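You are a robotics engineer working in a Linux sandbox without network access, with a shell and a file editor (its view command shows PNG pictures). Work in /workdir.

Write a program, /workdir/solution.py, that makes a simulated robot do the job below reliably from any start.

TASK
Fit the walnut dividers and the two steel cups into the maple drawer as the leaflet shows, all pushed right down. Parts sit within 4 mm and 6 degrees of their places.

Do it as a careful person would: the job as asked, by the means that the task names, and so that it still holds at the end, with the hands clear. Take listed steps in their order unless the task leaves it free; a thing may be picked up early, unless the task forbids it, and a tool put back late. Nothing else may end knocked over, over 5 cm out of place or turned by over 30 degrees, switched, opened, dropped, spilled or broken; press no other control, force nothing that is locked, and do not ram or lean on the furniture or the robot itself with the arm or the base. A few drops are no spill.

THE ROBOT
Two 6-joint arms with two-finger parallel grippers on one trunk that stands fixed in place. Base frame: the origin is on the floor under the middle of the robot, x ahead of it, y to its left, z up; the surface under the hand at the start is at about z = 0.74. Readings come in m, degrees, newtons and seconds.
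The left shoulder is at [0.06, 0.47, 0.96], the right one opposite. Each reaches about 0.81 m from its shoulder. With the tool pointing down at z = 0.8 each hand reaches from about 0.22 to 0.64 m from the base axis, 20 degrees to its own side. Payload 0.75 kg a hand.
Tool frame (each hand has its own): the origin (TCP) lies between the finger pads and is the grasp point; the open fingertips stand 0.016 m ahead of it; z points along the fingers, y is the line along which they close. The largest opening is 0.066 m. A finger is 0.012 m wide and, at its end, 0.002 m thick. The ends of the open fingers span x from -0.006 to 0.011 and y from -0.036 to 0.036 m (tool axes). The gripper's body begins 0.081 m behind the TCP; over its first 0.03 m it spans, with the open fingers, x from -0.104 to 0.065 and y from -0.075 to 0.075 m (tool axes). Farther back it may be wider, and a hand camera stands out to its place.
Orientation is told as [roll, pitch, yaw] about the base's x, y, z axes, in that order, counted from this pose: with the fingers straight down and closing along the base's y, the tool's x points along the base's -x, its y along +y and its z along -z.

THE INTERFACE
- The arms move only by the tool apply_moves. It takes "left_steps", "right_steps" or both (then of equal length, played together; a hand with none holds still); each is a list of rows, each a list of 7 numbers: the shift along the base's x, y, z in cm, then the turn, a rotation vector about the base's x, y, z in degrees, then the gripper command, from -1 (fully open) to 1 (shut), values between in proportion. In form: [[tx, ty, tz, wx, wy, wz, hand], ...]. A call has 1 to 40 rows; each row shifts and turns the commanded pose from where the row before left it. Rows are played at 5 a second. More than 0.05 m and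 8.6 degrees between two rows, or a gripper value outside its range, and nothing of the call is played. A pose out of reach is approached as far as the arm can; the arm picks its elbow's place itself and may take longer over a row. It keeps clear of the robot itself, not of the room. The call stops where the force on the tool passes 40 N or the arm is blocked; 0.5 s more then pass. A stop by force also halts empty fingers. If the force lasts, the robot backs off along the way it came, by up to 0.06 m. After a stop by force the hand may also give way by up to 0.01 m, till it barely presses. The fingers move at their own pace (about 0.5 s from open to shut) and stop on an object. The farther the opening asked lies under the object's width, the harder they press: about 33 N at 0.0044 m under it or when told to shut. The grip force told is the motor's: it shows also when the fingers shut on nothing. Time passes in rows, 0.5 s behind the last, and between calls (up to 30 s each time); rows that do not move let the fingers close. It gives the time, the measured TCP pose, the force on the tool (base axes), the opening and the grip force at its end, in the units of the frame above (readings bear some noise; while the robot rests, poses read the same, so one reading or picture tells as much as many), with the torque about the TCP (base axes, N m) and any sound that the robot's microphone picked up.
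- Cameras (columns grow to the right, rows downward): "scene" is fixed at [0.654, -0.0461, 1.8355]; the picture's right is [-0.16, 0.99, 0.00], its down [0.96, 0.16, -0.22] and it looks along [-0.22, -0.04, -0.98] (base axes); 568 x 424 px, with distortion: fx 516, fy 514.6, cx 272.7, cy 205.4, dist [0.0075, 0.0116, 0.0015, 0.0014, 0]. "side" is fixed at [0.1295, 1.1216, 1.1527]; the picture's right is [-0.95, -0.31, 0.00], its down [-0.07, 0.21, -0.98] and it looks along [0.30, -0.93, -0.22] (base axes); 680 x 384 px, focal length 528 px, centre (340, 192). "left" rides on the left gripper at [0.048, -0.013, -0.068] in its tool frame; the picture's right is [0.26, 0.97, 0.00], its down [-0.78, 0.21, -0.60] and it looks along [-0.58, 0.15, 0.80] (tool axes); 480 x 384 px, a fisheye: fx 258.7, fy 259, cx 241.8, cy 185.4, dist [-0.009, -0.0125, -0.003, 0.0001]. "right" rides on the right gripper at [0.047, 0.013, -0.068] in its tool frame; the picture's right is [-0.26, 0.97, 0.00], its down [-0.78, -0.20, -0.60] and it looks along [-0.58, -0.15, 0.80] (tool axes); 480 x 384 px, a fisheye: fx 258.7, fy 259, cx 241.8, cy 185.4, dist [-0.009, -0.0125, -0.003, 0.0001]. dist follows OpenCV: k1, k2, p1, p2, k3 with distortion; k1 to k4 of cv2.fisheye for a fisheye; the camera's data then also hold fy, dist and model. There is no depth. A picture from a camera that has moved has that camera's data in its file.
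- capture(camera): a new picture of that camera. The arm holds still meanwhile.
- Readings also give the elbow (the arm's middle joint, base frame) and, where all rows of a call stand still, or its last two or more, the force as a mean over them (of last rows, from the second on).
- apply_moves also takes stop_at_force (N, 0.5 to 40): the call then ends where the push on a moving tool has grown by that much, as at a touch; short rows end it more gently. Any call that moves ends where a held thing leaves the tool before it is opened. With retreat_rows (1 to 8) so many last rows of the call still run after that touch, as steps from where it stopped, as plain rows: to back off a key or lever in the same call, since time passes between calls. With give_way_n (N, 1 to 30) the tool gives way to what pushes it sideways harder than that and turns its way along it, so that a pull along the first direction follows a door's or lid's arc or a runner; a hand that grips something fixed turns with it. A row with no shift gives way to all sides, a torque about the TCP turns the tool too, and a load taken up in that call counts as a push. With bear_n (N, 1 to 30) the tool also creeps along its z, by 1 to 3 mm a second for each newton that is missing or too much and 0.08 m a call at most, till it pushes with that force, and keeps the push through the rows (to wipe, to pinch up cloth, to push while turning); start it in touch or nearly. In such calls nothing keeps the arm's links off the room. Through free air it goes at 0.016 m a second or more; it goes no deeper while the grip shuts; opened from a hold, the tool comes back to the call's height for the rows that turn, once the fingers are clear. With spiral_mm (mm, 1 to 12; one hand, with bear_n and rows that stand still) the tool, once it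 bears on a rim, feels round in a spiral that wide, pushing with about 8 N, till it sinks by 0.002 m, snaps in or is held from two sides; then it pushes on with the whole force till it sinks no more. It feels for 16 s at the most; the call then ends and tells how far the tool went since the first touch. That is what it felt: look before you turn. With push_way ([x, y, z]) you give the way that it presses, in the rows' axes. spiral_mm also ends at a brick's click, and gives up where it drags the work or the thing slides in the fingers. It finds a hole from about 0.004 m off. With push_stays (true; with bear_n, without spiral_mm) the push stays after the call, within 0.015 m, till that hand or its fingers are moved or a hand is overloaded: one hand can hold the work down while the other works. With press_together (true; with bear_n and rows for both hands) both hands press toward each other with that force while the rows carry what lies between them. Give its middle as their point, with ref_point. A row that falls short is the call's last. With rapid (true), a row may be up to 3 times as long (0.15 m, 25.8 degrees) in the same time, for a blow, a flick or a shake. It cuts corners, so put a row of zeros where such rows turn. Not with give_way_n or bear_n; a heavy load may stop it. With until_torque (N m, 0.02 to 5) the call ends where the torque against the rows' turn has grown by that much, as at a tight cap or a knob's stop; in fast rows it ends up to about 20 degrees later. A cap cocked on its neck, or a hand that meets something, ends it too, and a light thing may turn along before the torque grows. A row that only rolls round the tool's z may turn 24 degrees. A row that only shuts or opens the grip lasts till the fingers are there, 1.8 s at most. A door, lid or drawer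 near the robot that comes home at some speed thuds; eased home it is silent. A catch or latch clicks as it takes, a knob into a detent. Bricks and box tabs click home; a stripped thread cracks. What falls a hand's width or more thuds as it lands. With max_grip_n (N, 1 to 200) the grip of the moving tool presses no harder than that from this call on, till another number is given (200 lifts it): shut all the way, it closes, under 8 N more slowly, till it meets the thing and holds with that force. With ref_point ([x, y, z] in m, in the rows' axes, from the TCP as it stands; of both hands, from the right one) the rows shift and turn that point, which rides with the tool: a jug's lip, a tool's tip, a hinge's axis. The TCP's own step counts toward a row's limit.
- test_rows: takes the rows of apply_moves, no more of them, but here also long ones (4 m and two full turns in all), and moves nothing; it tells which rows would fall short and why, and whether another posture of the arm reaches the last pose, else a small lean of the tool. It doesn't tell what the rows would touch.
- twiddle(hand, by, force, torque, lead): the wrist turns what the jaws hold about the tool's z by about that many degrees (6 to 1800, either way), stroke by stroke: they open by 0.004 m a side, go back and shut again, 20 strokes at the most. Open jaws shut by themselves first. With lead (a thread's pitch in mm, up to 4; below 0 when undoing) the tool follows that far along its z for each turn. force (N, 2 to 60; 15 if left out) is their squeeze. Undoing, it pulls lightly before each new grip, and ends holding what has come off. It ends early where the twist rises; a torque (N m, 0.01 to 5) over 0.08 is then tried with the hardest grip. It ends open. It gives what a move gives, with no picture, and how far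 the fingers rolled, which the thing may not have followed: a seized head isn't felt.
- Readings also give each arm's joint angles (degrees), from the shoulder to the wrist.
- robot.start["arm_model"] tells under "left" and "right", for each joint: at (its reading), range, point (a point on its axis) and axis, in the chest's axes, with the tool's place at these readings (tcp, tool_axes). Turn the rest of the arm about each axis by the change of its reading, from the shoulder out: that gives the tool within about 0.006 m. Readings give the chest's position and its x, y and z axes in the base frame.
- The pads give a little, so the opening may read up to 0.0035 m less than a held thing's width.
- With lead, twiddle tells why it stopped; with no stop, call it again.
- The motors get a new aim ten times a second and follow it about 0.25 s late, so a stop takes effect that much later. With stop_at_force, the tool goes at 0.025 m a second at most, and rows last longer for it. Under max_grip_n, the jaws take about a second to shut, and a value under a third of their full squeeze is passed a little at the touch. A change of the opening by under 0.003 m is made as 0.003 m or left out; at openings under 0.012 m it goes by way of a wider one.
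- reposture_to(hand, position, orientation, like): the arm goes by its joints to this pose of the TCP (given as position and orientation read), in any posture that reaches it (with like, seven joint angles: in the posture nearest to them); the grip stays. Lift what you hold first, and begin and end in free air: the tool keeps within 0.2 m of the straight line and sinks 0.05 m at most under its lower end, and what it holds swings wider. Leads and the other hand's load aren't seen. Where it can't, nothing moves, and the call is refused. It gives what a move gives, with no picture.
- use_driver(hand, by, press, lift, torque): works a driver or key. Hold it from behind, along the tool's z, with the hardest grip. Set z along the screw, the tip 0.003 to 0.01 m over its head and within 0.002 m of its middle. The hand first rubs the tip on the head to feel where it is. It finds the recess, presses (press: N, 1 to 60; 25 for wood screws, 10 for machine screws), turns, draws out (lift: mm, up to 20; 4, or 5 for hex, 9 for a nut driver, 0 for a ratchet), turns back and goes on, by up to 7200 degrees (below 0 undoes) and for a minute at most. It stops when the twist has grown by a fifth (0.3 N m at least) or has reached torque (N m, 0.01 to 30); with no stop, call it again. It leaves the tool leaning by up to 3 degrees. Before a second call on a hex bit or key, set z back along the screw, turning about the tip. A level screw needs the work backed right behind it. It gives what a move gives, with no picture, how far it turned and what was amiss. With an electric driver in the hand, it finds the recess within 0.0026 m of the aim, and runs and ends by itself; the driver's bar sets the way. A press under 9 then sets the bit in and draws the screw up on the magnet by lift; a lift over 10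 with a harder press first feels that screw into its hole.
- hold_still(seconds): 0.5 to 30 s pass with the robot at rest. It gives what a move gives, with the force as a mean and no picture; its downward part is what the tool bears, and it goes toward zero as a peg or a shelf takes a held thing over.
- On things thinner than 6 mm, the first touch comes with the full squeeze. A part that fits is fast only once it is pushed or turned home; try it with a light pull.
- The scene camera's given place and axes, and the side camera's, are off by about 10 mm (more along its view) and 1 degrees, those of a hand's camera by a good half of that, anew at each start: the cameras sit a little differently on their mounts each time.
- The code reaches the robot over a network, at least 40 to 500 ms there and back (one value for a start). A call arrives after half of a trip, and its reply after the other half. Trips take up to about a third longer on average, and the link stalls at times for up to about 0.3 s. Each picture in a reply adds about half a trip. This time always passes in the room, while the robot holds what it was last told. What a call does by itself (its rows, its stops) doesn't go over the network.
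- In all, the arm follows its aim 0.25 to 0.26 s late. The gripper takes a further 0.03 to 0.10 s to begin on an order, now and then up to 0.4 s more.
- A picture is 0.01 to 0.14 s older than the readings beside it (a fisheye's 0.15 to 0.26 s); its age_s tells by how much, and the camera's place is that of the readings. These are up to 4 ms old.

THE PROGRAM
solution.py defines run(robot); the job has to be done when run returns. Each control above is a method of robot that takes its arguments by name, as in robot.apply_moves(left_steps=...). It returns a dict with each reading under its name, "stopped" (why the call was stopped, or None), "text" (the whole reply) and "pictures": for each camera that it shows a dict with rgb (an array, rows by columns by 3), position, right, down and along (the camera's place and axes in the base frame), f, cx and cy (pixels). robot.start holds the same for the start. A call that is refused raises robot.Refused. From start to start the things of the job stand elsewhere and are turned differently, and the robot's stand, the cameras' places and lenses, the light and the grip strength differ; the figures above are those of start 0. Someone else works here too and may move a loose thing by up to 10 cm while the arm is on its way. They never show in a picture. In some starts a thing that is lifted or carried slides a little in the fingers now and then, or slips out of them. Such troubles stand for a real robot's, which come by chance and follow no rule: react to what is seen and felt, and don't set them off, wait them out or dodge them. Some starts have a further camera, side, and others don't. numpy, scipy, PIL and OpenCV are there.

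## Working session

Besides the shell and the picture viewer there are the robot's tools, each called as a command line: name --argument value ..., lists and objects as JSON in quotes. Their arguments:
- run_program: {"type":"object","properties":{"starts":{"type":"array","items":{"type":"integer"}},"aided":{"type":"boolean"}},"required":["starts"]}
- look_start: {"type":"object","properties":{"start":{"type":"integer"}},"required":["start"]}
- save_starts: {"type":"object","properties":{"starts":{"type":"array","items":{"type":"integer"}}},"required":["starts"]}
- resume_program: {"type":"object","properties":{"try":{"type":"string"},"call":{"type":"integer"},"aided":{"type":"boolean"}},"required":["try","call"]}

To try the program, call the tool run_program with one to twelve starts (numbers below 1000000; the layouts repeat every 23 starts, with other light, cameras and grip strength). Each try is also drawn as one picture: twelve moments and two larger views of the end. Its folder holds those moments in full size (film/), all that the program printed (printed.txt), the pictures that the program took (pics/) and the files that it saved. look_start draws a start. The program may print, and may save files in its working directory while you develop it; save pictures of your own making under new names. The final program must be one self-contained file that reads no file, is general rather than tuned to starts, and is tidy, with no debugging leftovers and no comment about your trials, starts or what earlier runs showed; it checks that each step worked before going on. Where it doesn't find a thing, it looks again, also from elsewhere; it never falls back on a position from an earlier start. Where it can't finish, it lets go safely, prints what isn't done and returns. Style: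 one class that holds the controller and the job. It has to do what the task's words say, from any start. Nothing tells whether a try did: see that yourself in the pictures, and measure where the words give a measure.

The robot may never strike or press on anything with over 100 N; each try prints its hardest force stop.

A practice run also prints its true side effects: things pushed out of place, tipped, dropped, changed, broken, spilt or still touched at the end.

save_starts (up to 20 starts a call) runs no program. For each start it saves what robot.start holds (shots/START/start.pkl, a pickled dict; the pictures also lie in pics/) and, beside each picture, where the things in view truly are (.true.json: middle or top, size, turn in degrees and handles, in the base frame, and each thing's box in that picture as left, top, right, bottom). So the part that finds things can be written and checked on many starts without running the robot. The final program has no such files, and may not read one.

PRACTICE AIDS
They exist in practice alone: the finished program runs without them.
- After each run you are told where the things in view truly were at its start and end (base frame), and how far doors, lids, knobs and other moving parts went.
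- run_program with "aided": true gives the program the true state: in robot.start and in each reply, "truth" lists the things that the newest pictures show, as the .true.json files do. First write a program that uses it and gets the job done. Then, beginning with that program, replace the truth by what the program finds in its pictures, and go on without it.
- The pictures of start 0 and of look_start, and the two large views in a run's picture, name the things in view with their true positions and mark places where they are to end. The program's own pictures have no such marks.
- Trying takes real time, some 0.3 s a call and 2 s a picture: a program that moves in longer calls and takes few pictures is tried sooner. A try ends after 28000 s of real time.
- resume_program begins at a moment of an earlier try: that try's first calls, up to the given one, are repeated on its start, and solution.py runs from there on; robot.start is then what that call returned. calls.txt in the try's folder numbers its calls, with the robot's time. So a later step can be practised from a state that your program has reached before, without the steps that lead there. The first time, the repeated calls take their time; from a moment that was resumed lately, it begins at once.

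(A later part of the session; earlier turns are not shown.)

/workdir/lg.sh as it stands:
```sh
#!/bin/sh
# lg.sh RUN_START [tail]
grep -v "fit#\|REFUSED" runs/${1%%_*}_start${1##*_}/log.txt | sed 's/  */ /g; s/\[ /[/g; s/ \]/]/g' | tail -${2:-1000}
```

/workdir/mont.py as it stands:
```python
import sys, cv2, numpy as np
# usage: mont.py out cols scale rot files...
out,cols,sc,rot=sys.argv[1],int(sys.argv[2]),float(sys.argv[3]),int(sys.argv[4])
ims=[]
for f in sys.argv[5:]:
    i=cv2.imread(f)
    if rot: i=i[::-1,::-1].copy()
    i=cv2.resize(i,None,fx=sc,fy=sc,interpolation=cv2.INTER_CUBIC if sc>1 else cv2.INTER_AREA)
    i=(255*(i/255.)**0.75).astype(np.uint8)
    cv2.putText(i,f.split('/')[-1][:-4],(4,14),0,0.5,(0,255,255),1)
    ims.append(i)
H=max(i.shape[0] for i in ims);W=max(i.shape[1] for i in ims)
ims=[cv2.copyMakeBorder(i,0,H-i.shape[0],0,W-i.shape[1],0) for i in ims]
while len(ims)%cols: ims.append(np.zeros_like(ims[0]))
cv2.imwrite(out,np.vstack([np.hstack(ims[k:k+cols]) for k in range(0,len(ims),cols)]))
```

View /workdir/tmp/ov.png

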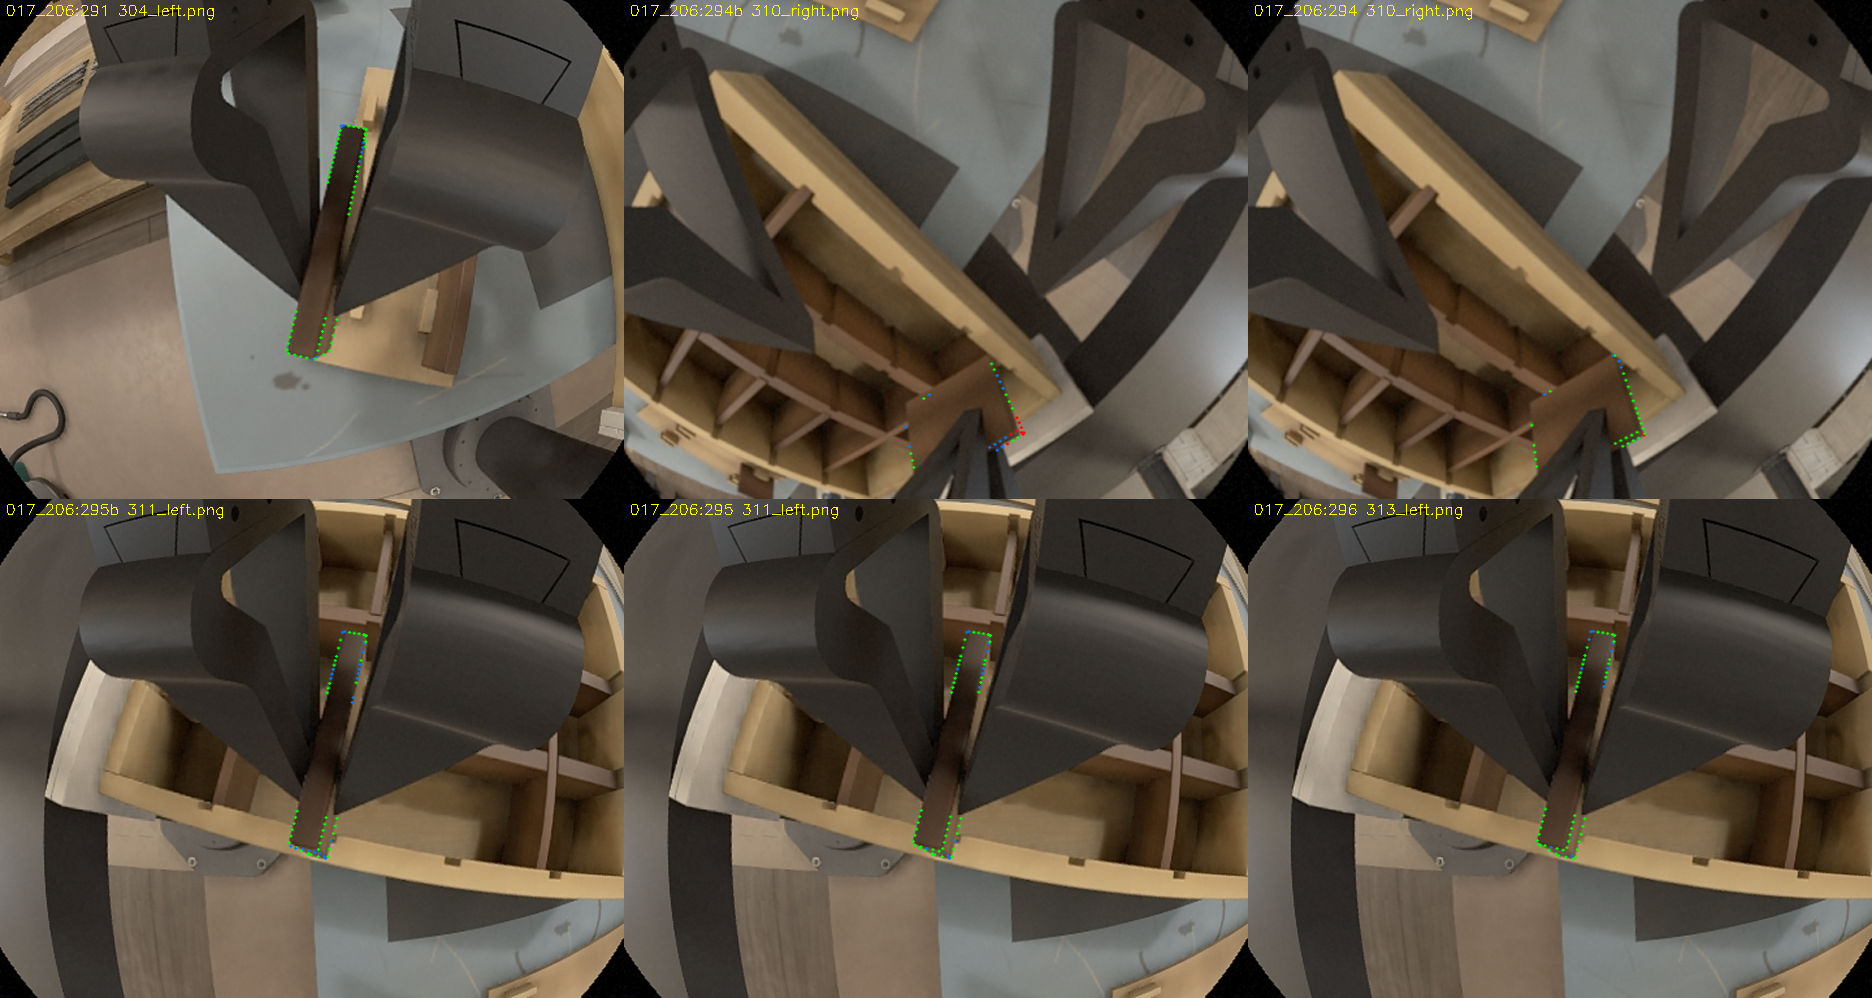

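run_program --starts '[230,233,236,237,240,241,242,244,245,246,249,252]'

```text
start 230: the program ran to its end; ended at 1146 s after 476 calls; force stops 0; side effects: none; picture: runs/019_start230/film.png
truly, at the start (base frame, m): maple drawer middle [0.466, -0.067, 0.79], turned -89.0 degrees; long divider middle [0.533, -0.327, 0.771], turned -2.0 degrees; notched cross divider middle [0.53, -0.433, 0.771], turned -2.0 degrees; medium divider middle [0.511, 0.224, 0.771], turned 1.0 degrees; short divider middle [0.386, 0.222, 0.771], turned 1.0 degrees; square steel cup middle [0.615, 0.2, 0.776], turned 164.0 degrees; long divider middle [0.532, -0.38, 0.771], turned -2.0 degrees; notched cross divider middle [0.528, -0.486, 0.771], turned -2.0 degrees; medium divider middle [0.51, 0.279, 0.771], turned 1.0 degrees; short divider middle [0.385, 0.277, 0.771], turned 1.0 degrees; square steel cup middle [0.643, 0.296, 0.776], turned -162.0 degrees; short divider rest middle [0.455, 0.251, 0.749], turned -89.0 degrees
truly, at the end (base frame, m): maple drawer middle [0.466, -0.067, 0.79], turned -89.0 degrees; long divider middle [0.418, -0.085, 0.774], turned -89.0 degrees; notched cross divider middle [0.464, 0.007, 0.774], turned 2.0 degrees; medium divider middle [0.536, -0.112, 0.774], turned -178.0 degrees; short divider middle [0.383, -0.056, 0.774], turned -178.0 degrees; square steel cup middle [0.38, 0.036, 0.785], turned 91.0 degrees; long divider middle [0.486, -0.083, 0.774], turned 91.0 degrees; notched cross divider middle [0.469, -0.176, 0.774], turned 1.0 degrees; medium divider middle [0.534, -0.052, 0.774], turned -178.0 degrees; short divider middle [0.453, -0.114, 0.774], turned 1.0 degrees; square steel cup middle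 [0.385, -0.21, 0.785], turned -89.0 degrees
placed 10 sim 1146 real 1574 cpu 155 pics 234

start 233: the program ran to its end; ended at 943 s after 436 calls; force stops 0; side effects: none; picture: runs/019_start233/film.png
truly, at the start (base frame, m): maple drawer middle [0.501, 0.003, 0.79], turned -91.0 degrees; long divider middle [0.477, -0.278, 0.771], turned 1.0 degrees; notched cross divider middle [0.478, -0.384, 0.771], turned 1.0 degrees; medium divider middle [0.502, 0.239, 0.771], turned 1.0 degrees; short divider middle [0.378, 0.237, 0.771], turned 1.0 degrees; square steel cup middle [0.624, 0.241, 0.776], turned -12.0 degrees; long divider middle [0.478, -0.331, 0.771], turned 1.0 degrees; notched cross divider middle [0.479, -0.437, 0.771], turned 1.0 degrees; medium divider middle [0.502, 0.294, 0.771], turned 1.0 degrees; short divider middle [0.377, 0.292, 0.771], turned 1.0 degrees; square steel cup middle [0.632, 0.339, 0.776], turned 120.0 degrees; short divider rest middle [0.447, 0.266, 0.749], turned -89.0 degrees; long divider rest middle [0.478, -0.358, 0.749], turned -89.0 degrees
truly, at the end (base frame, m): maple drawer middle [0.501, 0.004, 0.79], turned -91.0 degrees; long divider middle [0.451, -0.012, 0.774], turned -91.0 degrees; notched cross divider middle [0.499, -0.105, 0.774], turned -1.0 degrees; medium divider middle [0.569, 0.016, 0.774], turned -1.0 degrees; short divider middle [0.417, 0.018, 0.774], turned 0.0 degrees; square steel cup middle [0.42, 0.111, 0.785], turned 179.0 degrees; long divider middle [0.519, -0.013, 0.774], turned -91.0 degrees; notched cross divider middle [0.502, 0.078, 0.774], turned -1.0 degrees; medium divider middle [0.568, -0.044, 0.774], turned 179.0 degrees; short divider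 middle [0.485, -0.042, 0.774], turned 179.0 degrees; square steel cup middle [0.415, -0.136, 0.785], turned -1.0 degrees
placed 10 sim 943 real 1352 cpu 135 pics 220

start 236: the program ran to its end; ended at 947 s after 417 calls; force stops 0; side effects: none; picture: runs/019_start236/film.png
truly, at the start (base frame, m): maple drawer middle [0.423, 0.043, 0.79], turned 93.0 degrees; long divider middle [0.436, -0.206, 0.771], turned 5.0 degrees; notched cross divider middle [0.446, -0.311, 0.771], turned 5.0 degrees; medium divider middle [0.429, 0.296, 0.771], turned -34.0 degrees; short divider middle [0.324, 0.365, 0.771], turned -34.0 degrees; square steel cup middle [0.562, 0.292, 0.776], turned -90.0 degrees; long divider middle [0.441, -0.259, 0.771], turned 5.0 degrees; notched cross divider middle [0.451, -0.364, 0.771], turned 5.0 degrees; medium divider middle [0.459, 0.342, 0.771], turned -34.0 degrees; short divider middle [0.355, 0.411, 0.771], turned -34.0 degrees; square steel cup middle [0.622, 0.379, 0.776], turned 161.0 degrees; long divider rest middle [0.444, -0.285, 0.749], turned -85.0 degrees; drawer leaflet middle [0.706, 0.083, 0.873], turned -89.0 degrees; short divider rest middle [0.398, 0.349, 0.749], turned -124.0 degrees
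truly, at the end (base frame, m): maple drawer middle [0.423, 0.043, 0.79], turned 93.0 degrees; long divider middle [0.471, 0.063, 0.774], turned 93.0 degrees; notched cross divider middle [0.417, 0.151, 0.774], turned -177.0 degrees; medium divider middle [0.356, 0.026, 0.774], turned 3.0 degrees; short divider middle [0.507, 0.034, 0.774], turned -176.0 degrees; square steel cup middle [0.512, -0.057, 0.785], turned -86.0 degrees; long divider middle [0.404, 0.059, 0.774], turned -87.0 degrees; notched cross divider middle [0.427, -0.031, 0.774], turned -176.0 degrees; medium divider middle [0.352, 0.086, 0.774], turned -177.0 degrees; short divider middle [0.435, 0.09, 0.774], turned -176.0 degrees; square steel cup middle [0.498, 0.187, 0.785], turned -87.0 degrees; short divider rest middle [0.399, 0.351, 0.749], turned -123.0 degrees
placed 10 sim 946 real 1345 cpu 128 pics 218

start 237: the program ran to its end; ended at 960 s after 442 calls; force stops 0; side effects: none; picture: runs/019_start237/film.png
truly, at the start (base frame, m): maple drawer middle [0.417, 0.009, 0.79], turned -92.0 degrees; long divider middle [0.457, -0.276, 0.771], turned -3.0 degrees; notched cross divider middle [0.452, -0.382, 0.771], turned -3.0 degrees; medium divider middle [0.456, 0.245, 0.771], turned -6.0 degrees; short divider middle [0.332, 0.257, 0.771], turned -6.0 degrees; square steel cup middle [0.595, 0.265, 0.776], turned -98.0 degrees; long divider middle [0.455, -0.329, 0.771], turned -3.0 degrees; notched cross divider middle [0.449, -0.435, 0.771], turned -3.0 degrees; medium divider middle [0.462, 0.299, 0.771], turned -6.0 degrees; short divider middle [0.337, 0.312, 0.771], turned -6.0 degrees; square steel cup middle [0.477, 0.39, 0.776], turned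 6.0 degrees; short divider rest middle [0.404, 0.277, 0.749], turned -96.0 degrees
truly, at the end (base frame, m): maple drawer middle [0.417, 0.009, 0.79], turned -92.0 degrees; long divider middle [0.366, -0.006, 0.774], turned -92.0 degrees; notched cross divider middle [0.412, -0.099, 0.774], turned -2.0 degrees; medium divider middle [0.486, 0.019, 0.774], turned 177.0 degrees; short divider middle [0.334, 0.026, 0.774], turned 178.0 degrees; square steel cup middle [0.338, 0.118, 0.785], turned 88.0 degrees; long divider middle [0.435, -0.009, 0.774], turned -92.0 degrees; notched cross divider middle [0.42, 0.084, 0.774], turned -2.0 degrees; medium divider middle [0.483, -0.041, 0.774], turned -2.0 degrees; short divider middle [0.4, -0.038, 0.774], turned 178.0 degrees; square steel cup middle [0.327, -0.126, 0.785], turned 178.0 degrees
placed 10 sim 960 real 1378 cpu 135 pics 226

start 240: the program ran to its end; ended at 500 s after 211 calls; force stops 0; side effects: none; picture: runs/019_start240/film.png
truly, at the start (base frame, m): maple drawer middle [0.443, -0.062, 0.79], turned -96.0 degrees; long divider middle [0.512, -0.322, 0.771], turned 5.0 degrees; notched cross divider middle [0.521, -0.428, 0.771], turned 5.0 degrees; medium divider middle [0.51, 0.186, 0.771], turned 0.0 degrees; short divider middle [0.385, 0.185, 0.771], turned 0.0 degrees; square steel cup middle [0.616, 0.192, 0.776], turned -93.0 degrees; long divider middle [0.517, -0.375, 0.771], turned 5.0 degrees; notched cross divider middle [0.526, -0.481, 0.771], turned 5.0 degrees; medium divider middle [0.509, 0.241, 0.771], turned 0.0 degrees; short divider middle [0.384, 0.24, 0.771], turned 0.0 degrees; square steel cup middle [0.678, 0.301, 0.776], turned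 94.0 degrees; short divider rest middle [0.454, 0.213, 0.749], turned -90.0 degrees
truly, at the end (base frame, m): maple drawer middle [0.443, -0.061, 0.79], turned -96.0 degrees; long divider middle [0.393, -0.073, 0.774], turned -96.0 degrees; notched cross divider middle [0.451, 0.013, 0.774], turned -6.0 degrees; medium divider middle [0.509, 0.182, 0.771], turned 0.0 degrees; short divider middle [0.384, 0.185, 0.771], turned 0.0 degrees; square steel cup middle [0.616, 0.192, 0.776], turned -93.0 degrees; long divider middle [0.46, -0.08, 0.774], turned -96.0 degrees; notched cross divider middle [0.432, -0.169, 0.774], turned -6.0 degrees; medium divider middle [0.526, 0.218, 0.761], turned 1.0 degrees; short divider middle [0.384, 0.24, 0.771], turned 0.0 degrees; square steel cup middle [0.678, 0.301, 0.776], turned 94.0 degrees
the right arm was stopped: stopped in row 5 (right hand): the held thing left the tool; the commanded pose is now the measured one; looking again
the notched cross divider has left the right hand
the left arm was stopped: stopped in row 8 (left hand): the held thing left the tool; the commanded pose is now the measured one; looking again
the medium divider has left the left hand
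Stopped because the medium divider was dropped. Not fitted: medium divider, medium divider, short divider, short divider, steel cup, steel cup.
placed 4 sim 499 real 697 cpu 59 pics 108

start 241: the program ran to its end; ended at 1021 s after 449 calls; force stops 0; side effects: none; picture: runs/019_start241/film.png
truly, at the start (base frame, m): maple drawer middle [0.469, 0.048, 0.79], turned 98.0 degrees; long divider middle [0.463, -0.224, 0.771], turned -5.0 degrees; notched cross divider middle [0.455, -0.33, 0.771], turned -5.0 degrees; medium divider middle [0.496, 0.287, 0.771], turned -4.0 degrees; short divider middle [0.372, 0.295, 0.771], turned -4.0 degrees; square steel cup middle [0.647, 0.3, 0.776], turned 7.0 degrees; long divider middle [0.459, -0.277, 0.771], turned -5.0 degrees; notched cross divider middle [0.45, -0.383, 0.771], turned -5.0 degrees; medium divider middle [0.5, 0.342, 0.771], turned -4.0 degrees; short divider middle [0.375, 0.349, 0.771], turned -4.0 degrees; square steel cup middle [0.609, 0.421, 0.776], turned -174.0 degrees; short divider rest middle [0.443, 0.318, 0.749], turned -94.0 degrees; long divider rest middle [0.457, -0.304, 0.749], turned -95.0 degrees; drawer leaflet middle [0.746, 0.008, 0.873], turned -91.0 degrees
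truly, at the end (base frame, m): maple drawer middle [0.469, 0.048, 0.79], turned 98.0 degrees; long divider middle [0.449, 0.063, 0.774], turned 98.0 degrees; notched cross divider middle [0.455, 0.155, 0.774], turned -172.0 degrees; medium divider middle [0.395, 0.086, 0.774], turned -172.0 degrees; short divider middle [0.478, 0.096, 0.774], turned 8.0 degrees; square steel cup middle [0.532, 0.197, 0.785], turned -82.0 degrees; long divider middle [0.515, 0.072, 0.774], turned 98.0 degrees; notched cross divider middle [0.479, -0.025, 0.774], turned -172.0 degrees; medium divider middle [0.403, 0.026, 0.774], turned 8.0 degrees; short divider middle [0.555, 0.047, 0.774], turned -172.0 degrees; square steel cup middle [0.566, -0.045, 0.785], turned 97.0 degrees
placed 10 sim 1021 real 1406 cpu 129 pics 226

start 242: the program ran to its end; ended at 998 s after 443 calls; force stops 0; side effects: none; picture: runs/019_start242/film.png
truly, at the start (base frame, m): maple drawer middle [0.485, 0.102, 0.79], turned -82.0 degrees; long divider middle [0.494, -0.169, 0.771], turned -2.0 degrees; notched cross divider middle [0.49, -0.275, 0.771], turned -2.0 degrees; medium divider middle [0.455, 0.351, 0.771], turned -14.0 degrees; short divider middle [0.334, 0.382, 0.771], turned -14.0 degrees; square steel cup middle [0.605, 0.428, 0.776], turned -27.0 degrees; long divider middle [0.492, -0.222, 0.771], turned -2.0 degrees; notched cross divider middle [0.488, -0.328, 0.771], turned -2.0 degrees; medium divider middle [0.469, 0.404, 0.771], turned -14.0 degrees; short divider middle [0.348, 0.436, 0.771], turned -14.0 degrees; square steel cup middle [0.738, 0.39, 0.776], turned 70.0 degrees; long divider rest middle [0.491, -0.249, 0.749], turned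 -92.0 degrees; short divider rest middle [0.408, 0.391, 0.749], turned -104.0 degrees
truly, at the end (base frame, m): maple drawer middle [0.485, 0.102, 0.79], turned -82.0 degrees; long divider middle [0.439, 0.078, 0.774], turned 98.0 degrees; notched cross divider middle [0.5, -0.006, 0.774], turned 8.0 degrees; medium divider middle [0.56, 0.065, 0.774], turned -173.0 degrees; short divider middle [0.4, 0.103, 0.774], turned 8.0 degrees; square steel cup middle [0.423, -0.048, 0.785], turned -172.0 degrees; long divider middle [0.506, 0.088, 0.774], turned 98.0 degrees; notched cross divider middle [0.474, 0.176, 0.774], turned 8.0 degrees; medium divider middle [0.552, 0.124, 0.774], turned -173.0 degrees; short divider middle [0.477, 0.054, 0.774], turned -172.0 degrees; square steel cup middle [0.388, 0.195, 0.785], turned 98.0 degrees; short divider rest middle [0.408, 0.392, 0.749], turned -104.0 degrees
placed 10 sim 998 real 1389 cpu 133 pics 220

start 244: the program ran to its end; ended at 948 s after 436 calls; force stops 0; side effects: none; picture: runs/019_start244/film.png
truly, at the start (base frame, m): maple drawer middle [0.422, 0.0, 0.79], turned -86.0 degrees; long divider middle [0.43, -0.239, 0.771], turned 1.0 degrees; notched cross divider middle [0.432, -0.345, 0.771], turned 1.0 degrees; medium divider middle [0.458, 0.291, 0.771], turned 13.0 degrees; short divider middle [0.336, 0.263, 0.771], turned 13.0 degrees; square steel cup middle [0.657, 0.244, 0.776], turned -179.0 degrees; long divider middle [0.431, -0.292, 0.771], turned 1.0 degrees; notched cross divider middle [0.433, -0.398, 0.771], turned 1.0 degrees; medium divider middle [0.445, 0.344, 0.771], turned 13.0 degrees; short divider middle [0.324, 0.317, 0.771],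 turned 13.0 degrees; square steel cup middle [0.646, 0.358, 0.776], turned 37.0 degrees; short divider rest middle [0.398, 0.306, 0.749], turned -77.0 degrees; long divider rest middle [0.432, -0.319, 0.749], turned -89.0 degrees; drawer leaflet middle [0.707, -0.036, 0.873], turned -88.0 degrees
truly, at the end (base frame, m): maple drawer middle [0.422, 0.0, 0.79], turned -86.0 degrees; long divider middle [0.442, -0.015, 0.774], turned -86.0 degrees; notched cross divider middle [0.429, -0.108, 0.774], turned 4.0 degrees; medium divider middle [0.494, -0.042, 0.774], turned -176.0 degrees; short divider middle [0.41, -0.047, 0.774], turned -176.0 degrees; square steel cup middle [0.349, -0.145, 0.785], turned 94.0 degrees; long divider middle [0.374, -0.021, 0.774], turned -86.0 degrees; notched cross divider middle [0.416, 0.074, 0.774], turned 4.0 degrees; medium divider middle [0.489, 0.017, 0.774], turned -177.0 degrees; short divider middle [0.338, 0.007, 0.774], turned 5.0 degrees; square steel cup middle [0.331, 0.099, 0.785], turned 94.0 degrees
placed 10 sim 948 real 1338 cpu 132 pics 224

start 245: the program ran to its end; ended at 1558 s after 637 calls; force stops 0; side effects: none; picture: runs/019_start245/film.png
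truly, at the start (base frame, m): maple drawer middle [0.476, 0.033, 0.79], turned -93.0 degrees; long divider middle [0.5, -0.208, 0.771], turned -1.0 degrees; notched cross divider middle [0.498, -0.314, 0.771], turned -1.0 degrees; medium divider middle [0.47, 0.31, 0.771], turned -21.0 degrees; short divider middle [0.353, 0.355, 0.771], turned -21.0 degrees; square steel cup middle [0.605, 0.279, 0.776], turned -18.0 degrees; long divider middle [0.499, -0.261, 0.771], turned -1.0 degrees; notched cross divider middle [0.496, -0.367, 0.771], turned -1.0 degrees; medium divider middle [0.49, 0.362, 0.771], turned -21.0 degrees; short divider middle [0.373, 0.407, 0.771], turned -21.0 degrees; square steel cup middle [0.637, 0.393, 0.776], turned -138.0 degrees; long divider rest middle [0.498, -0.288, 0.749], turned -91.0 degrees; short divider rest middle [0.429, 0.356, 0.749], turned -111.0 degrees
truly, at the end (base frame, m): maple drawer middle [0.478, 0.032, 0.79], turned -93.0 degrees; long divider middle [0.496, 0.014, 0.774], turned 87.0 degrees; notched cross divider middle [0.473, -0.076, 0.774], turned -3.0 degrees; medium divider middle [0.544, -0.018, 0.774], turned -3.0 degrees; short divider middle [0.461, -0.014, 0.774], turned 178.0 degrees; square steel cup middle [0.4, 0.141, 0.785], turned 177.0 degrees; long divider middle [0.428, 0.017, 0.774], turned 87.0 degrees; notched cross divider middle [0.482, 0.106, 0.774], turned -3.0 degrees; medium divider middle [0.547, 0.041, 0.774], turned 177.0 degrees; short divider middle [0.395, 0.049, 0.774], turned -3.0 degrees; square steel cup middle [0.389, -0.104, 0.785], turned 177.0 degrees; short divider rest middle [0.428, 0.355, 0.749], turned -111.0 degrees
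the notched cross divider did not go in; looking again
the notched cross divider did not go in; looking again
placed 10 sim 1558 real 2300 cpu 178 pics 354

start 246: the program ran to its end; ended at 985 s after 416 calls; force stops 0; side effects: none; picture: runs/019_start246/film.png
truly, at the start (base frame, m): maple drawer middle [0.444, 0.035, 0.79], turned -88.0 degrees; long divider middle [0.51, -0.213, 0.771], turned -3.0 degrees; notched cross divider middle [0.503, -0.319, 0.771], turned -3.0 degrees; medium divider middle [0.461, 0.303, 0.771], turned -28.0 degrees; short divider middle [0.351, 0.362, 0.771], turned -28.0 degrees; square steel cup middle [0.625, 0.308, 0.776], turned -99.0 degrees; long divider middle [0.507, -0.266, 0.771], turned -3.0 degrees; notched cross divider middle [0.5, -0.372, 0.771], turned -3.0 degrees; medium divider middle [0.487, 0.352, 0.771], turned -28.0 degrees; short divider middle [0.377, 0.41, 0.771], turned -28.0 degrees; square steel cup middle [0.711, 0.351, 0.776], turned 46.0 degrees; short divider rest middle [0.426, 0.353, 0.749], turned -118.0 degrees; long divider rest middle [0.505, -0.293, 0.749], turned -93.0 degrees
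truly, at the end (base frame, m): maple drawer middle [0.444, 0.035, 0.79], turned -88.0 degrees; long divider middle [0.463, 0.019, 0.774], turned 92.0 degrees; notched cross divider middle [0.441, 0.11, 0.774], turned 2.0 degrees; medium divider middle [0.515, -0.01, 0.774], turned -179.0 degrees; short divider middle [0.361, 0.046, 0.774], turned -178.0 degrees; square steel cup middle [0.358, 0.138, 0.785], turned 92.0 degrees; long divider middle [0.396, 0.017, 0.774], turned 92.0 degrees; notched cross divider middle [0.448, -0.073, 0.774], turned 2.0 degrees; medium divider middle [0.513, 0.051, 0.774], turned -178.0 degrees; short divider middle [0.431, -0.012, 0.774], turned -178.0 degrees; square steel cup middle [0.365, -0.106, 0.785], turned -88.0 degrees; short divider rest middle [0.426, 0.353, 0.749], turned -118.0 degrees
placed 10 sim 985 real 1360 cpu 128 pics 216

start 249: the program ran to its end; ended at 148 s after 52 calls; force stops 0; side effects: none; picture: runs/019_start249/film.png
truly, at the start (base frame, m): maple drawer middle [0.448, -0.059, 0.79], turned -85.0 degrees; long divider middle [0.528, -0.314, 0.771], turned -2.0 degrees; notched cross divider middle [0.524, -0.42, 0.771], turned -2.0 degrees; medium divider middle [0.482, 0.18, 0.771], turned -3.0 degrees; short divider middle [0.358, 0.187, 0.771], turned -3.0 degrees; square steel cup middle [0.74, 0.214, 0.776], turned 91.0 degrees; long divider middle [0.526, -0.367, 0.771], turned -2.0 degrees; notched cross divider middle [0.522, -0.473, 0.771], turned -2.0 degrees; medium divider middle [0.485, 0.235, 0.771], turned -3.0 degrees; short divider middle [0.36, 0.242, 0.771], turned -3.0 degrees; square steel cup middle [0.629, 0.22, 0.776], turned -17.0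 degrees; short divider rest middle [0.429, 0.211, 0.749], turned -93.0 degrees; long divider rest middle [0.525, -0.394, 0.749], turned -92.0 degrees
truly, at the end (base frame, m): maple drawer middle [0.448, -0.059, 0.79], turned -85.0 degrees; long divider middle [0.401, -0.08, 0.774], turned -85.0 degrees; notched cross divider middle [0.524, -0.42, 0.771], turned -2.0 degrees; medium divider middle [0.482, 0.18, 0.771], turned -3.0 degrees; short divider middle [0.358, 0.187, 0.771], turned -3.0 degrees; square steel cup middle [0.74, 0.214, 0.776], turned 91.0 degrees; long divider middle [0.526, -0.367, 0.771], turned -2.0 degrees; notched cross divider middle [0.522, -0.473, 0.771], turned -2.0 degrees; medium divider middle [0.485, 0.235, 0.771], turned -3.0 degrees; short divider middle [0.36, 0.242, 0.771], turned -3.0 degrees; square steel cup middle [0.629, 0.22, 0.776], turned -17.0 degrees
the right arm was stopped: stopped in row 4 (right hand): the held thing left the tool; the commanded pose is now the measured one; looking again
the long divider has left the right hand
Stopped because the long divider was dropped. Not fitted: long divider, long divider, notched cross divider, notched cross divider, medium divider, medium divider, short divider, short divider, steel cup, steel cup.
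placed 0 sim 147 real 178 cpu 18 pics 24

start 252: the program ran to its end; ended at 322 s after 163 calls; force stops 0; side effects: none; picture: runs/019_start252/film.png
truly, at the start (base frame, m): maple drawer middle [0.517, -0.044, 0.79], turned 1.0 degrees; long divider middle [0.552, -0.269, 0.771], turned 5.0 degrees; notched cross divider middle [0.56, -0.375, 0.771], turned 5.0 degrees; medium divider middle [0.5, 0.205, 0.771], turned -27.0 degrees; short divider middle [0.389, 0.262, 0.771], turned -27.0 degrees; square steel cup middle [0.731, 0.279, 0.776], turned -82.0 degrees; long divider middle [0.556, -0.322, 0.771], turned 5.0 degrees; notched cross divider middle [0.564, -0.428, 0.771], turned 5.0 degrees; medium divider middle [0.525, 0.254, 0.771], turned -27.0 degrees; short divider middle [0.414, 0.311, 0.771], turned -27.0 degrees; square steel cup middle [0.644, 0.338, 0.776], turned 125.0 degrees
truly, at the end (base frame, m): maple drawer middle [0.503, -0.047, 0.79], turned 2.0 degrees; long divider middle [0.52, -0.028, 0.774], turned 2.0 degrees; notched cross divider middle [0.56, -0.375, 0.771], turned 4.0 degrees; medium divider middle [0.5, 0.205, 0.771], turned -27.0 degrees; short divider middle [0.389, 0.262, 0.771], turned -27.0 degrees; square steel cup middle [0.731, 0.279, 0.776], turned -82.0 degrees; long divider middle [0.522, -0.096, 0.774], turned 2.0 degrees; notched cross divider middle [0.429, -0.05, 0.774], turned 92.0 degrees; medium divider middle [0.525, 0.254, 0.771], turned -27.0 degrees; short divider middle [0.414, 0.311, 0.771], turned -27.0 degrees; square steel cup middle [0.644, 0.338, 0.776], turned 125.0 degrees
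no hand can bring the notched cross divider to its place; looking again
no hand can bring the notched cross divider to its place; looking again
no hand can bring the notched cross divider to its place; looking again
no hand can bring the notched cross divider to its place; looking again
no hand can bring the notched cross divider to its place; looking again
no hand can bring the notched cross divider to its place; looking again
no hand can bring the notched cross divider to its place; looking again
no hand can bring the notched cross divider to its place; looking again
no hand can bring the notched cross divider to its place; looking again
no hand can bring the notched cross divider to its place; looking again
Stopped because a notched cross divider could not be fitted. Not fitted: notched cross divider, medium divider, medium divider, short divider, short divider, steel cup, steel cup.
placed 3 sim 318 real 457 cpu 45 pics 87
```

```bash
cd /workdir; echo 240; tail -22 runs/019_start240/log.txt | cut -c1-190; echo 249; tail -32 runs/019_start249/log.txt | cut -c1-190; echo 245;  ./lg.sh 019_245 400 | grep -n "" | sed -n 18,100p | cut -c1-170
```

```text
240
[193 447s] PLAN medium pick cost 4.3 left at=-35,0 w=7 lean=45 cam=+1 right at=5,-0 w=7 lean=-23 cam=+1
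    fit#204 left medium 0.89 [ 0.2  5.  -4.1  0.4  0.2  0.2]
    fit#205 left medium 0.89 [ 0.  0. -0.  0.  0. -0.]
    fit#206 left medium 0.93 [-0.3 -0.3  0.2 -0.  -0.1 -0. ]
    fit#207 left medium 0.94 [-0.  0.  0.  0. -0. -0.]
    fit#208 left medium 0.93 [-0.  -0.3  0.2  0.  -0.   0. ]
    fit#209 left medium 0.97 [ 0. -0. -0.  0.  0.  0.]
    fit#210 left medium 0.11 [-0.  0. -0.  0.  0.  0.]
    fit#211 left medium 0.11 [ 0.   0.  -0.2  0.   0.1  0. ]
    fit#212 left medium 0.14 [-0.8  0.2 -1.3  0.   0.4  0. ]
    REFUSED left medium
[204 471s] PLAN medium held cost 2.9 left at=-35,0 w=7 lean=45 cam=+1 right at=5,-0 w=7 lean=-23 cam=+1
   STOPPED 207 stopped in row 8 (left hand): the held thing left the tool; the commanded pose is now the measured one
[207 490s] SETBACK the left arm was stopped: stopped in row 8 (left hand): the held thing left the tool; the commanded pose is now the measured one
    fit#213 left medium 0.00 [ 0. -0. -0. -0. -0.  0.]
    fit#214 left medium 0.00 [-0. -0. -0. -0. -0.  0.]
    fit#215 left medium 0.00 [-0.  -0.2 -0.2  0.  -0.   0. ]
    REFUSED left medium
    fit#216 scene medium 0.00 [-0. -0. -0. -0.  0. -0.]
    fit#217 scene medium 0.00 [-0.  -0.4  0.1  0.6  0.  -0. ]
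    fit#218 scene medium 0.28 [-0.  -3.5 -0.1  8.   0.  -0.4]
    REFUSED scene medium
249
    fit#14 right long 0.94 [ 0.1 -0.   0.5 -0.   0.   0. ]
    fit#15 right long 0.93 [-0. -0.  0. -0.  0.  0.]
    fit#16 right long 0.97 [-0.8  0.1  0.5 -0.1 -0.1  0.1]
[30 86s] PLAN long held cost 0.0 right at=1,-0 w=12 lean=-0 cam=-1 lift 0 [  0.  -49.4]
    fit#17 left drawer 0.92 [ 0.   1.5 -0.3  0.4 -0.  -0.2]
    fit#18 right drawer 0.96 [-1.  -0.5 -0.8 -0.1  0.   0.1]
    fit#19 left long 0.89 [-0.2 -0.1 -0.4 -0.2 -0.3 -0.1]
    fit#20 right long 0.94 [ 0.  -0.1 -0.1  0.1  0.1  0.1]
    fit#21 left drawer 0.92 [-0.1  0.   0.1  0.  -0.  -0. ]
    fit#22 right drawer 0.96 [ 0.4 -0.1 -0.  -0.  -0.  -0. ]
    fit#23 left long 0.92 [ 0.2 -0.6  0.4 -0.  -0.2 -0. ]
    fit#24 right long 0.90 [-0.1  0.3 -0.4 -0.1  0.   0. ]
[38 109s] hover   long [-1.7 -0.3 78. ] [-1.7  0.1 80. ] F [-1.1  0.3 -0.6] inhand [ 0.5  0.  -1.6 -0.2 -0.4 -0. ]
    fit#25 left drawer 0.88 [-0.1 -0.3  0.  -0.  -0.  -0. ]
    fit#26 right drawer 0.96 [-0.2  0.4  0.1  0.   0.   0. ]
    fit#27 left long 0.91 [ 0.   0.6  0.3  0.1 -0.1 -0. ]
    fit#28 right long 0.89 [ 0.  -0.2 -0.1  0.   0.   0. ]
[41 111s] hover   long [-1.2  0.5 68.7] [-1.2  0.5 70.3] F [-0.2  0.1  0.3] inhand [ 1.   0.1 -1.8 -0.3 -0.3 -0. ]
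    fit#29 left drawer 0.92 [-0.  -0.1 -0.  -0.   0.1  0. ]
    fit#30 right drawer 0.98 [-0.1 -0.2  0.1 -0.   0.  -0. ]
    fit#31 left long 0.92 [ 0.  -0.3 -0.2 -0.2 -0.1 -0. ]
    fit#32 right long 0.90 [-0.  -0.  -0.1 -0.   0.  -0. ]
[44 120s] wiggle0 long [ 1.7  0.2 53.3] [ 1.7  0.3 54.1] F [-2.1 -3.5 -0.8] inhand [ 0.7  0.1 -1.6 -0.4 -0.6 -0. ]
   STOPPED 45 stopped in row 4 (right hand): the held thing left the tool; the commanded pose is now the measured one
[45 122s] SETBACK the right arm was stopped: stopped in row 4 (right hand): the held thing left the tool; the commanded pose is now the measured one
    fit#33 right long 0.12 [-0.   0.4 -0.8  0.8  0.1  0. ]
    fit#34 right long 0.35 [ 0.8  0.2 -1.5  0.5  0.3 -0.5]
    fit#35 right long 0.84 [  1.8  -4.8 -35.5  -3.4   0.1   0. ]
    fit#36 scene long 0.00 [ 0.   0.1 -0.  -0.  -0.  -0. ]
    fit#37 scene long 0.00 [ 0.   0.2 -0.  -0.4  0.  -0. ]
    fit#38 scene long 0.00 [-0.   0.4  0.  -1.9  0.1  0.1]
    REFUSED scene long
245
18:[77 193s] hover long [-0.7 1. 69.7] [-0.7 1.3 68.7] F [0.6 1.2 0.7] inhand [-0.5 0.3 0. -0.1 -0.2 -0.1]
19:[80 204s] wiggle0 long [-1.4 0.2 54.2] [-1.4 -0.2 50.3] F [0.5 1.1 -0.3] inhand [-0.6 0.3 0.1 -0.2 -0.1 -0.1]
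20:[83 208s] down long [-0.2 0.4 29.5] [-0.2 0.4 26.1] F [1.1 0.4 -1.1] inhand [-0.5 0.3 0.1 -0.1 -0. -0.1]
21:[86 212s] down long [-1.3 -0.1 3.6] [-1.4 0.7 0.1] F [1.6 1.7 -1.4] inhand [-0.4 0.3 0.2 -0.1 -0.1 -0.1]
22:[89 215s] down long [-0.2 -0.3 0.] [-0.2 -0.4 -0.1] F [-3. -4.7 5.9] inhand [-0.5 0.4 0.1 -0.1 -0.4 -0.1]
23:[93 220s] seated long [-0.1 0. 0.2] [-0.1 -0.4 -0.1] F [0.3 1.3 -1.7] inhand 
24:[93 220s] PLAN cross pick cost 0.2 right at=-10,0 w=7 lean=15 cam=+1 lift 0 [91.6 0.]
25:[103 242s] PLAN cross held cost 0.1 right at=-10,0 w=7 lean=15 cam=+1 lift 0 [91.6 0.]
26:[112 275s] hover cross [0.2 -1.7 77.] [0.2 -2.2 77.3] F [-1. -0.4 1.2] inhand [-0.1 0.4 -0.2 -0.1 0.1 0.2]
27:[115 278s] hover cross [-0.6 -0.7 68.2] [-0.6 -1.5 67.1] F [0. -0.1 -0.3] inhand [-0.3 0.4 -0.2 -0.2 -0. 0.2]
28:[118 288s] wiggle0 cross [1. 0. 56.3] [1. 0.1 56.6] F [0.7 -0.4 -0.1] inhand [-0.1 0.4 -0.4 -0.2 -0. 0.2]
29:[121 298s] wiggle0 cross [0.6 -0.6 42.] [0.6 -0.2 40.3] F [-1.2 -0.6 0.1] inhand [-0.2 0.4 0.1 -0.2 -0.3 0.2]
30:[124 302s] down cross [1.1 -0. 28.1] [1.1 -0.5 28.5] F [-0.8 -1.5 1.8] inhand [-0.3 0.4 -0. -0.3 -0. 0.2]
31:[127 313s] wiggle0 cross [0.8 -0.2 14.5] [0.8 -0.3 14.1] F [0.2 -0.4 2.5] inhand [-0.3 0.5 -0.2 -0.5 -0. 0.1]
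32:[130 316s] down cross [1. -0. 0.2] [1. -0.4 -0.7] F [-3.1 -2.7 10.3] inhand [-0.1 0.5 -0.2 -0.6 -0.4 0.1]
33:[134 322s] seated cross [0.6 -0.4 -0.3] [0.6 -0.3 -0.5] F [0.7 -0.1 -2.7] inhand 
34:[134 322s] PLAN cross pick cost 5.2 right at=80,0 w=7 lean=-7 cam=-1 left at=-10,0 w=7 lean=30 cam=+1
35:[144 341s] PLAN cross held cost 4.1 right at=80,0 w=7 lean=-7 cam=-1 left at=-10,0 w=7 lean=30 cam=+1
36:[159 392s] PLAN cross held cost 0.9 left at=-11,-0 w=7 lean=31 cam=+1 lift 0 [-91.6 0.]
37:[168 418s] hover cross [-0.8 0.6 78.8] [-0.8 0.4 78.4] F [-0.9 -0.2 -0.1] inhand [0.7 -0.3 -1.1 0.4 0.5 -0.2]
38:[171 422s] hover cross [-0.9 0.3 70.4] [-0.9 -0.4 69.5] F [-1. -1.1 1.] inhand [0.6 -0.3 -1.3 0.4 0.5 -0.2]
39:[174 432s] wiggle0 cross [0.4 0.5 54.7] [0.4 -0. 54.7] F [0. 0.3 0.6] inhand [0.4 -0.4 -0.9 0.5 0.6 -0.2]
40:[177 442s] wiggle0 cross [0.9 0.1 42.3] [0.9 -0.1 40.8] F [-3. 3.2 1.8] inhand [0.4 -0.4 -0.9 0.5 0.5 -0.1]
41:[180 452s] wiggle0 cross [-0.2 1.2 33.6] [-0.2 0.8 32.8] F [-0.9 -0.1 -0.2] inhand [0.2 -0.4 -1. 0.5 0.5 -0.1]
42:[183 456s] down cross [0.1 0.4 28.3] [0.1 -0.1 27.1] F [0. -0.3 1.5] inhand [0.3 -0.4 -1.2 0.6 0.4 -0.]
43:[186 466s] wiggle0 cross [0.9 0.5 14.1] [0.9 -0.2 14.5] F [-2.6 2.9 2.9] inhand [0.5 -0.4 -1.3 0.6 0.6 -0.]
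44:[189 470s] down cross [1. 1.1 6.1] [1. -0.4 7.7] F [-10.5 6.9 21.] inhand [0.5 -0.4 -1.2 0.7 0.7 -0.]
45:[192 480s] wiggle1 cross [1.4 2.4 5.2] [1.3 -1.6 6.5] F [-14.2 12. 18.4] inhand [0.6 -0.4 -1. 0.7 0.9 -0.1]
46:[195 490s] wiggle2 cross [2.8 2.3 5.1] [2.7 -1.4 6.6] F [-11. 10.8 17.1] inhand [1.6 -0.5 -0.3 0.7 1.1 -0.1]
47:[198 500s] wiggle3 cross [2. 2. 5.8] [2. -1. 6.1] F [-7.7 5.2 16.1] inhand [1. -0.5 -0.7 0.8 0.9 -0.1]
48:[201 505s] hover cross [2.3 -1.4 80.9] [2.3 -1.4 79.9] F [1.5 -0.3 -3.] inhand [0.4 -0.5 -1. 0.9 0.6 -0.]
49:[204 508s] hover cross [0.4 0.1 71.6] [0.4 1. 70.8] F [0. -0.2 0.3] inhand [0.2 -0.5 -1.4 0.9 0.6 -0.]
50:[207 518s] wiggle0 cross [1.9 0.5 57.9] [1.9 -0.5 60.] F [-2.5 1.2 3.2] inhand [0.1 -0.4 -1.5 0.9 1.1 -0.]
51:[210 529s] wiggle0 cross [1.6 0.4 50.9] [1.6 0.9 51.4] F [-2.3 2.4 0.2] inhand [-0.2 -0.4 -1.4 1. 1.5 -0.]
52:[213 539s] wiggle0 cross [1.5 0.4 40.4] [1.5 0.3 40.3] F [-3. 3.1 1.] inhand [-0.3 -0.4 -1.5 1. 1.6 0.]
53:[216 543s] down cross [0.6 0.4 28.4] [0.6 0.8 28.3] F [0.4 -0.2 1.7] inhand [-1. -0.4 -1.9 1. 1.5 0.1]
54:[219 553s] wiggle0 cross [-0.1 0.4 14.7] [-0.1 0.2 13.8] F [-4.4 4.8 1.9] inhand [-0.7 -0.4 -2. 1.1 1.4 0.1]
55:[222 557s] down cross [0.2 1.9 4.7] [0.2 -0.5 6.4] F [-12.7 9.6 21.1] inhand [-0.6 -0.4 -1.8 1.1 1.6 0.1]
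56:[225 567s] wiggle1 cross [0.5 1.6 5.5] [0.4 -0.9 6.] F [-15.9 12.7 18.8] inhand [-0.4 -0.4 -1.6 1.1 1.6 0.]
57:[228 577s] wiggle2 cross [0.8 2.8 5.] [0.8 -1.3 6.3] F [-9.6 6.6 18.9] inhand [-0.3 -0.4 -1.5 1.2 1.6 -0.]
58:[231 588s] wiggle3 cross [1.1 2. 5.4] [1.1 -0.9 5.8] F [-11.6 8.4 22.3] inhand [-0.1 -0.5 -1.3 1.3 1.4 -0.1]
59:[231 588s] SETBACK the notched cross divider did not go in
60:[235 601s] PLAN cross held cost 1.0 left at=-9,-0 w=7 lean=28 cam=+1 lift 0 [-91.6 0.]
61:[242 617s] hover cross [1.3 0.9 79.1] [1.3 1.8 79.3] F [-1.3 0.5 -0.1] inhand [0.1 -0.4 -1.4 1.3 0.8 -0.1]
62:[245 620s] hover cross [0.4 0.2 69.8] [0.4 0.5 69.7] F [0.2 -0.1 1.2] inhand [-0. -0.4 -1.4 1.2 0.8 -0.]
63:[248 631s] wiggle0 cross [1.3 0.5 54.3] [1.3 0.6 54.3] F [0.6 -0.4 0.2] inhand [-0.1 -0.4 -1.2 1.2 0.8 -0.]
64:[251 641s] wiggle0 cross [0.1 1.2 37.8] [0.1 0.9 37.4] F [-0.2 -0.2 0.9] inhand [-0.2 -0.4 -1.2 1.1 0.8 0.1]
65:[254 645s] down cross [-1. 0.9 25.8] [-1. 0.8 24.3] F [0. 0.2 0.7] inhand [-0.2 -0.4 -1.6 1.2 0.8 0.1]
66:[257 655s] wiggle0 cross [0.6 0.8 11.1] [0.6 0.4 10.9] F [0. 0.1 0.] inhand [0.1 -0.4 -1.5 1.2 0.8 0.1]
67:[260 659s] down cross [1.3 1.5 5.9] [1.3 -0.1 8.4] F [-12.8 9.7 23.2] inhand [0.3 -0.5 -1.4 1.3 0.9 0.]
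68:[263 669s] wiggle1 cross [0.9 2.5 5.9] [0.8 -1.2 6.7] F [-14.4 12.8 22.] inhand [-0.3 -0.5 -1.6 1.3 0.7 -0.]
69:[266 679s] wiggle2 cross [1.3 2.8 5.7] [1.2 -1.4 7.] F [-17.7 14.7 24.5] inhand [-0.3 -0.5 -1.5 1.4 0.7 -0.1]
70:[269 689s] wiggle3 cross [0.5 3.8 4.8] [0.4 -2.1 7.8] F [-10.1 6.4 24.3] inhand [-1.3 -0.5 -2. 1.4 0.8 -0.1]
71:[272 694s] hover cross [3.7 -1. 81.9] [3.6 -1.1 77.3] F [0.5 -0.6 -2.8] inhand [-0.7 -0.5 -1.4 1.4 -0.4 -0.1]
72:[275 697s] hover cross [1. 0.8 69.3] [1. 1.1 68.4] F [0.5 -1.2 0.6] inhand [-0.4 -0.4 -1.5 1.4 -0.6 -0.1]
73:[278 708s] wiggle0 cross [1.8 0.3 51.3] [1.6 0.4 58.7] F [-1.5 0.6 4.1] inhand [-0.3 -0.4 -1.4 1.4 1.3 -0.1]
74:[281 718s] wiggle0 cross [1.3 0.5 49.4] [1.3 0.4 49.8] F [-4.9 3.5 0.6] inhand [-0.6 -0.4 -1.5 1.4 1.5 -0.1]
75:[284 729s] wiggle0 cross [1.1 0.5 37.4] [1.1 0.5 37.9] F [-2.9 3.7 0.9] inhand [-1. -0.4 -1.4 1.4 1.8 -0.]
76:[287 733s] down cross [0.6 0.4 26.7] [0.6 0.8 25.8] F [-0.4 -0.4 1.5] inhand [-0.9 -0.4 -1.9 1.3 1.6 0.]
77:[290 743s] wiggle0 cross [0.6 0.8 12.2] [0.6 0.8 11.3] F [-0.5 -0.1 -0.2] inhand [-0.7 -0.4 -1.9 1.4 1.6 0.1]
78:[293 746s] down cross [0.9 1.8 4.4] [0.9 -0.5 7.] F [-12.9 8.6 24.1] inhand [-1. -0.4 -2.1 1.4 1.7 -0.]
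79:[296 756s] wiggle1 cross [0.4 2.1 5.4] [0.3 -1. 5.9] F [-16.3 11.2 23.7] inhand [-1.4 -0.4 -2.2 1.5 1.3 -0.1]
80:[299 767s] wiggle2 cross [-0.2 2.7 5.2] [-0.2 -1.6 6.6] F [-14. 10.5 26.4] inhand [-2.1 -0.4 -2.8 1.5 1.2 -0.2]
81:[302 777s] wiggle3 cross [0.3 3.1 4.8] [0.2 -1.6 6.6] F [-13.5 9.7 26.3] inhand [-2.1 -0.4 -2.6 1.5 1.3 -0.2]
82:[302 777s] SETBACK the notched cross divider did not go in
83:[306 790s] PLAN cross held cost 1.2 left at=-7,-0 w=7 lean=29 cam=+1 lift 5 [-91.6 0.]
84:[313 806s] hover cross [-0.8 -0.8 78.9] [-0.8 -1.6 78.6] F [0.6 -0.6 0.4] inhand [-0.9 -0.3 -2. 1.5 0.4 -0.2]
85:[316 809s] hover cross [-0.6 -0.6 68.5] [-0.6 -2.3 67.6] F [0. -0.9 0.5] inhand [-1. -0.3 -1.8 1.5 0.3 -0.1]
86:[319 819s] wiggle0 cross [1.9 0.6 50.6] [1.7 0.3 58.9] F [-1.6 1.4 1.4] inhand [-1. -0.3 -1.9 1.5 2.3 -0.1]
87:[322 830s] wiggle0 cross [1.4 0.5 49.9] [1.4 0.6 50.6] F [-3. 3.1 1.2] inhand [-1.1 -0.3 -1.9 1.5 2.3 -0.1]
88:[325 840s] wiggle0 cross [0. 0.6 36.] [0. 1.2 36.] F [-0.5 1. 0.2] inhand [-1.3 -0.3 -2. 1.4 2.3 -0.1]
89:[328 843s] down cross [-0.8 0.7 24.5] [-0.8 1.1 22.9] F [-2.1 1.4 0.8] inhand [-0.9 -0.3 -2.1 1.4 2.2 -0.]
90:[331 853s] wiggle0 cross [1. 0.6 13.] [1. 0.5 13.7] F [1.1 -0.6 0.9] inhand [-0.8 -0.3 -2.2 1.4 2.5 -0.1]
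91:[334 857s] down cross [0.6 1.1 4.7] [0.6 0.6 6.] F [-4.2 2.8 6.] inhand [-0.9 -0.3 -2. 1.4 2.6 -0.1]
92:[338 862s] seated cross [-0. -0. -0.1] [-0. -0.2 -0.2] F [0.9 -0.8 -3.] inhand 
93:[338 862s] PLAN medium pick cost 2.0 left at=10,0 w=7 lean=-22 cam=-1 lift 0 [-30. 68.6]
94:[348 884s] PLAN medium held cost 1.7 left at=11,-0 w=7 lean=-24 cam=-1 lift 0 [-30. 68.6]
95:[356 914s] hover medium [1.1 -2. 75.3] [1.1 -1.8 76.3] F [-0.6 1.5 0.9] inhand [1.1 -0.1 -0.7 0.1 -1.8 -0.1]
96:[359 918s] hover medium [-0.1 -1.7 69.4] [-0.1 -1.3 69.7] F [0.3 0. 0.6] inhand [1. -0.1 -1. 0.1 -1.8 -0.1]
97:[362 928s] wiggle0 medium [-0.7 0.3 51.9] [-0.7 0.3 50.7] F [-4.3 4.3 0.2] inhand [0. 0.2 1.7 0.4 -1. 0.]
98:[365 939s] wiggle0 medium [-0.5 0.1 41.] [-0.5 0.2 39.8] F [1.3 -1.5 0.5] inhand [1. -0.1 -0.7 0.4 -0.1 -0.2]
99:[368 943s] down medium [0.4 0.4 20.6] [0.4 0.7 21.6] F [-5. 4. 3.3] inhand [0.9 -0.2 -1.6 0.4 -0.7 -0.2]
100:[371 947s] down medium [-0.6 0.4 0.7] [-0.6 -0.2 0.1] F [-0.6 -0.5 3.5] inhand [1.3 -0.1 -0.9 0.4 -0.5 -0.3]
```

```bash
cd /workdir && ls runs/019_start240/pics/*.png | tail -6; python mont.py tmp/m.png 3 1.3 180 $(ls runs/019_start240/pics/*_left.png | tail -3)
```

```text
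runs/019_start240/pics/228_left.png
runs/019_start240/pics/230_left.png
runs/019_start240/pics/232_left.png
runs/019_start240/pics/236_left.png
runs/019_start240/pics/241_left.png
runs/019_start240/pics/244_scene.png
```

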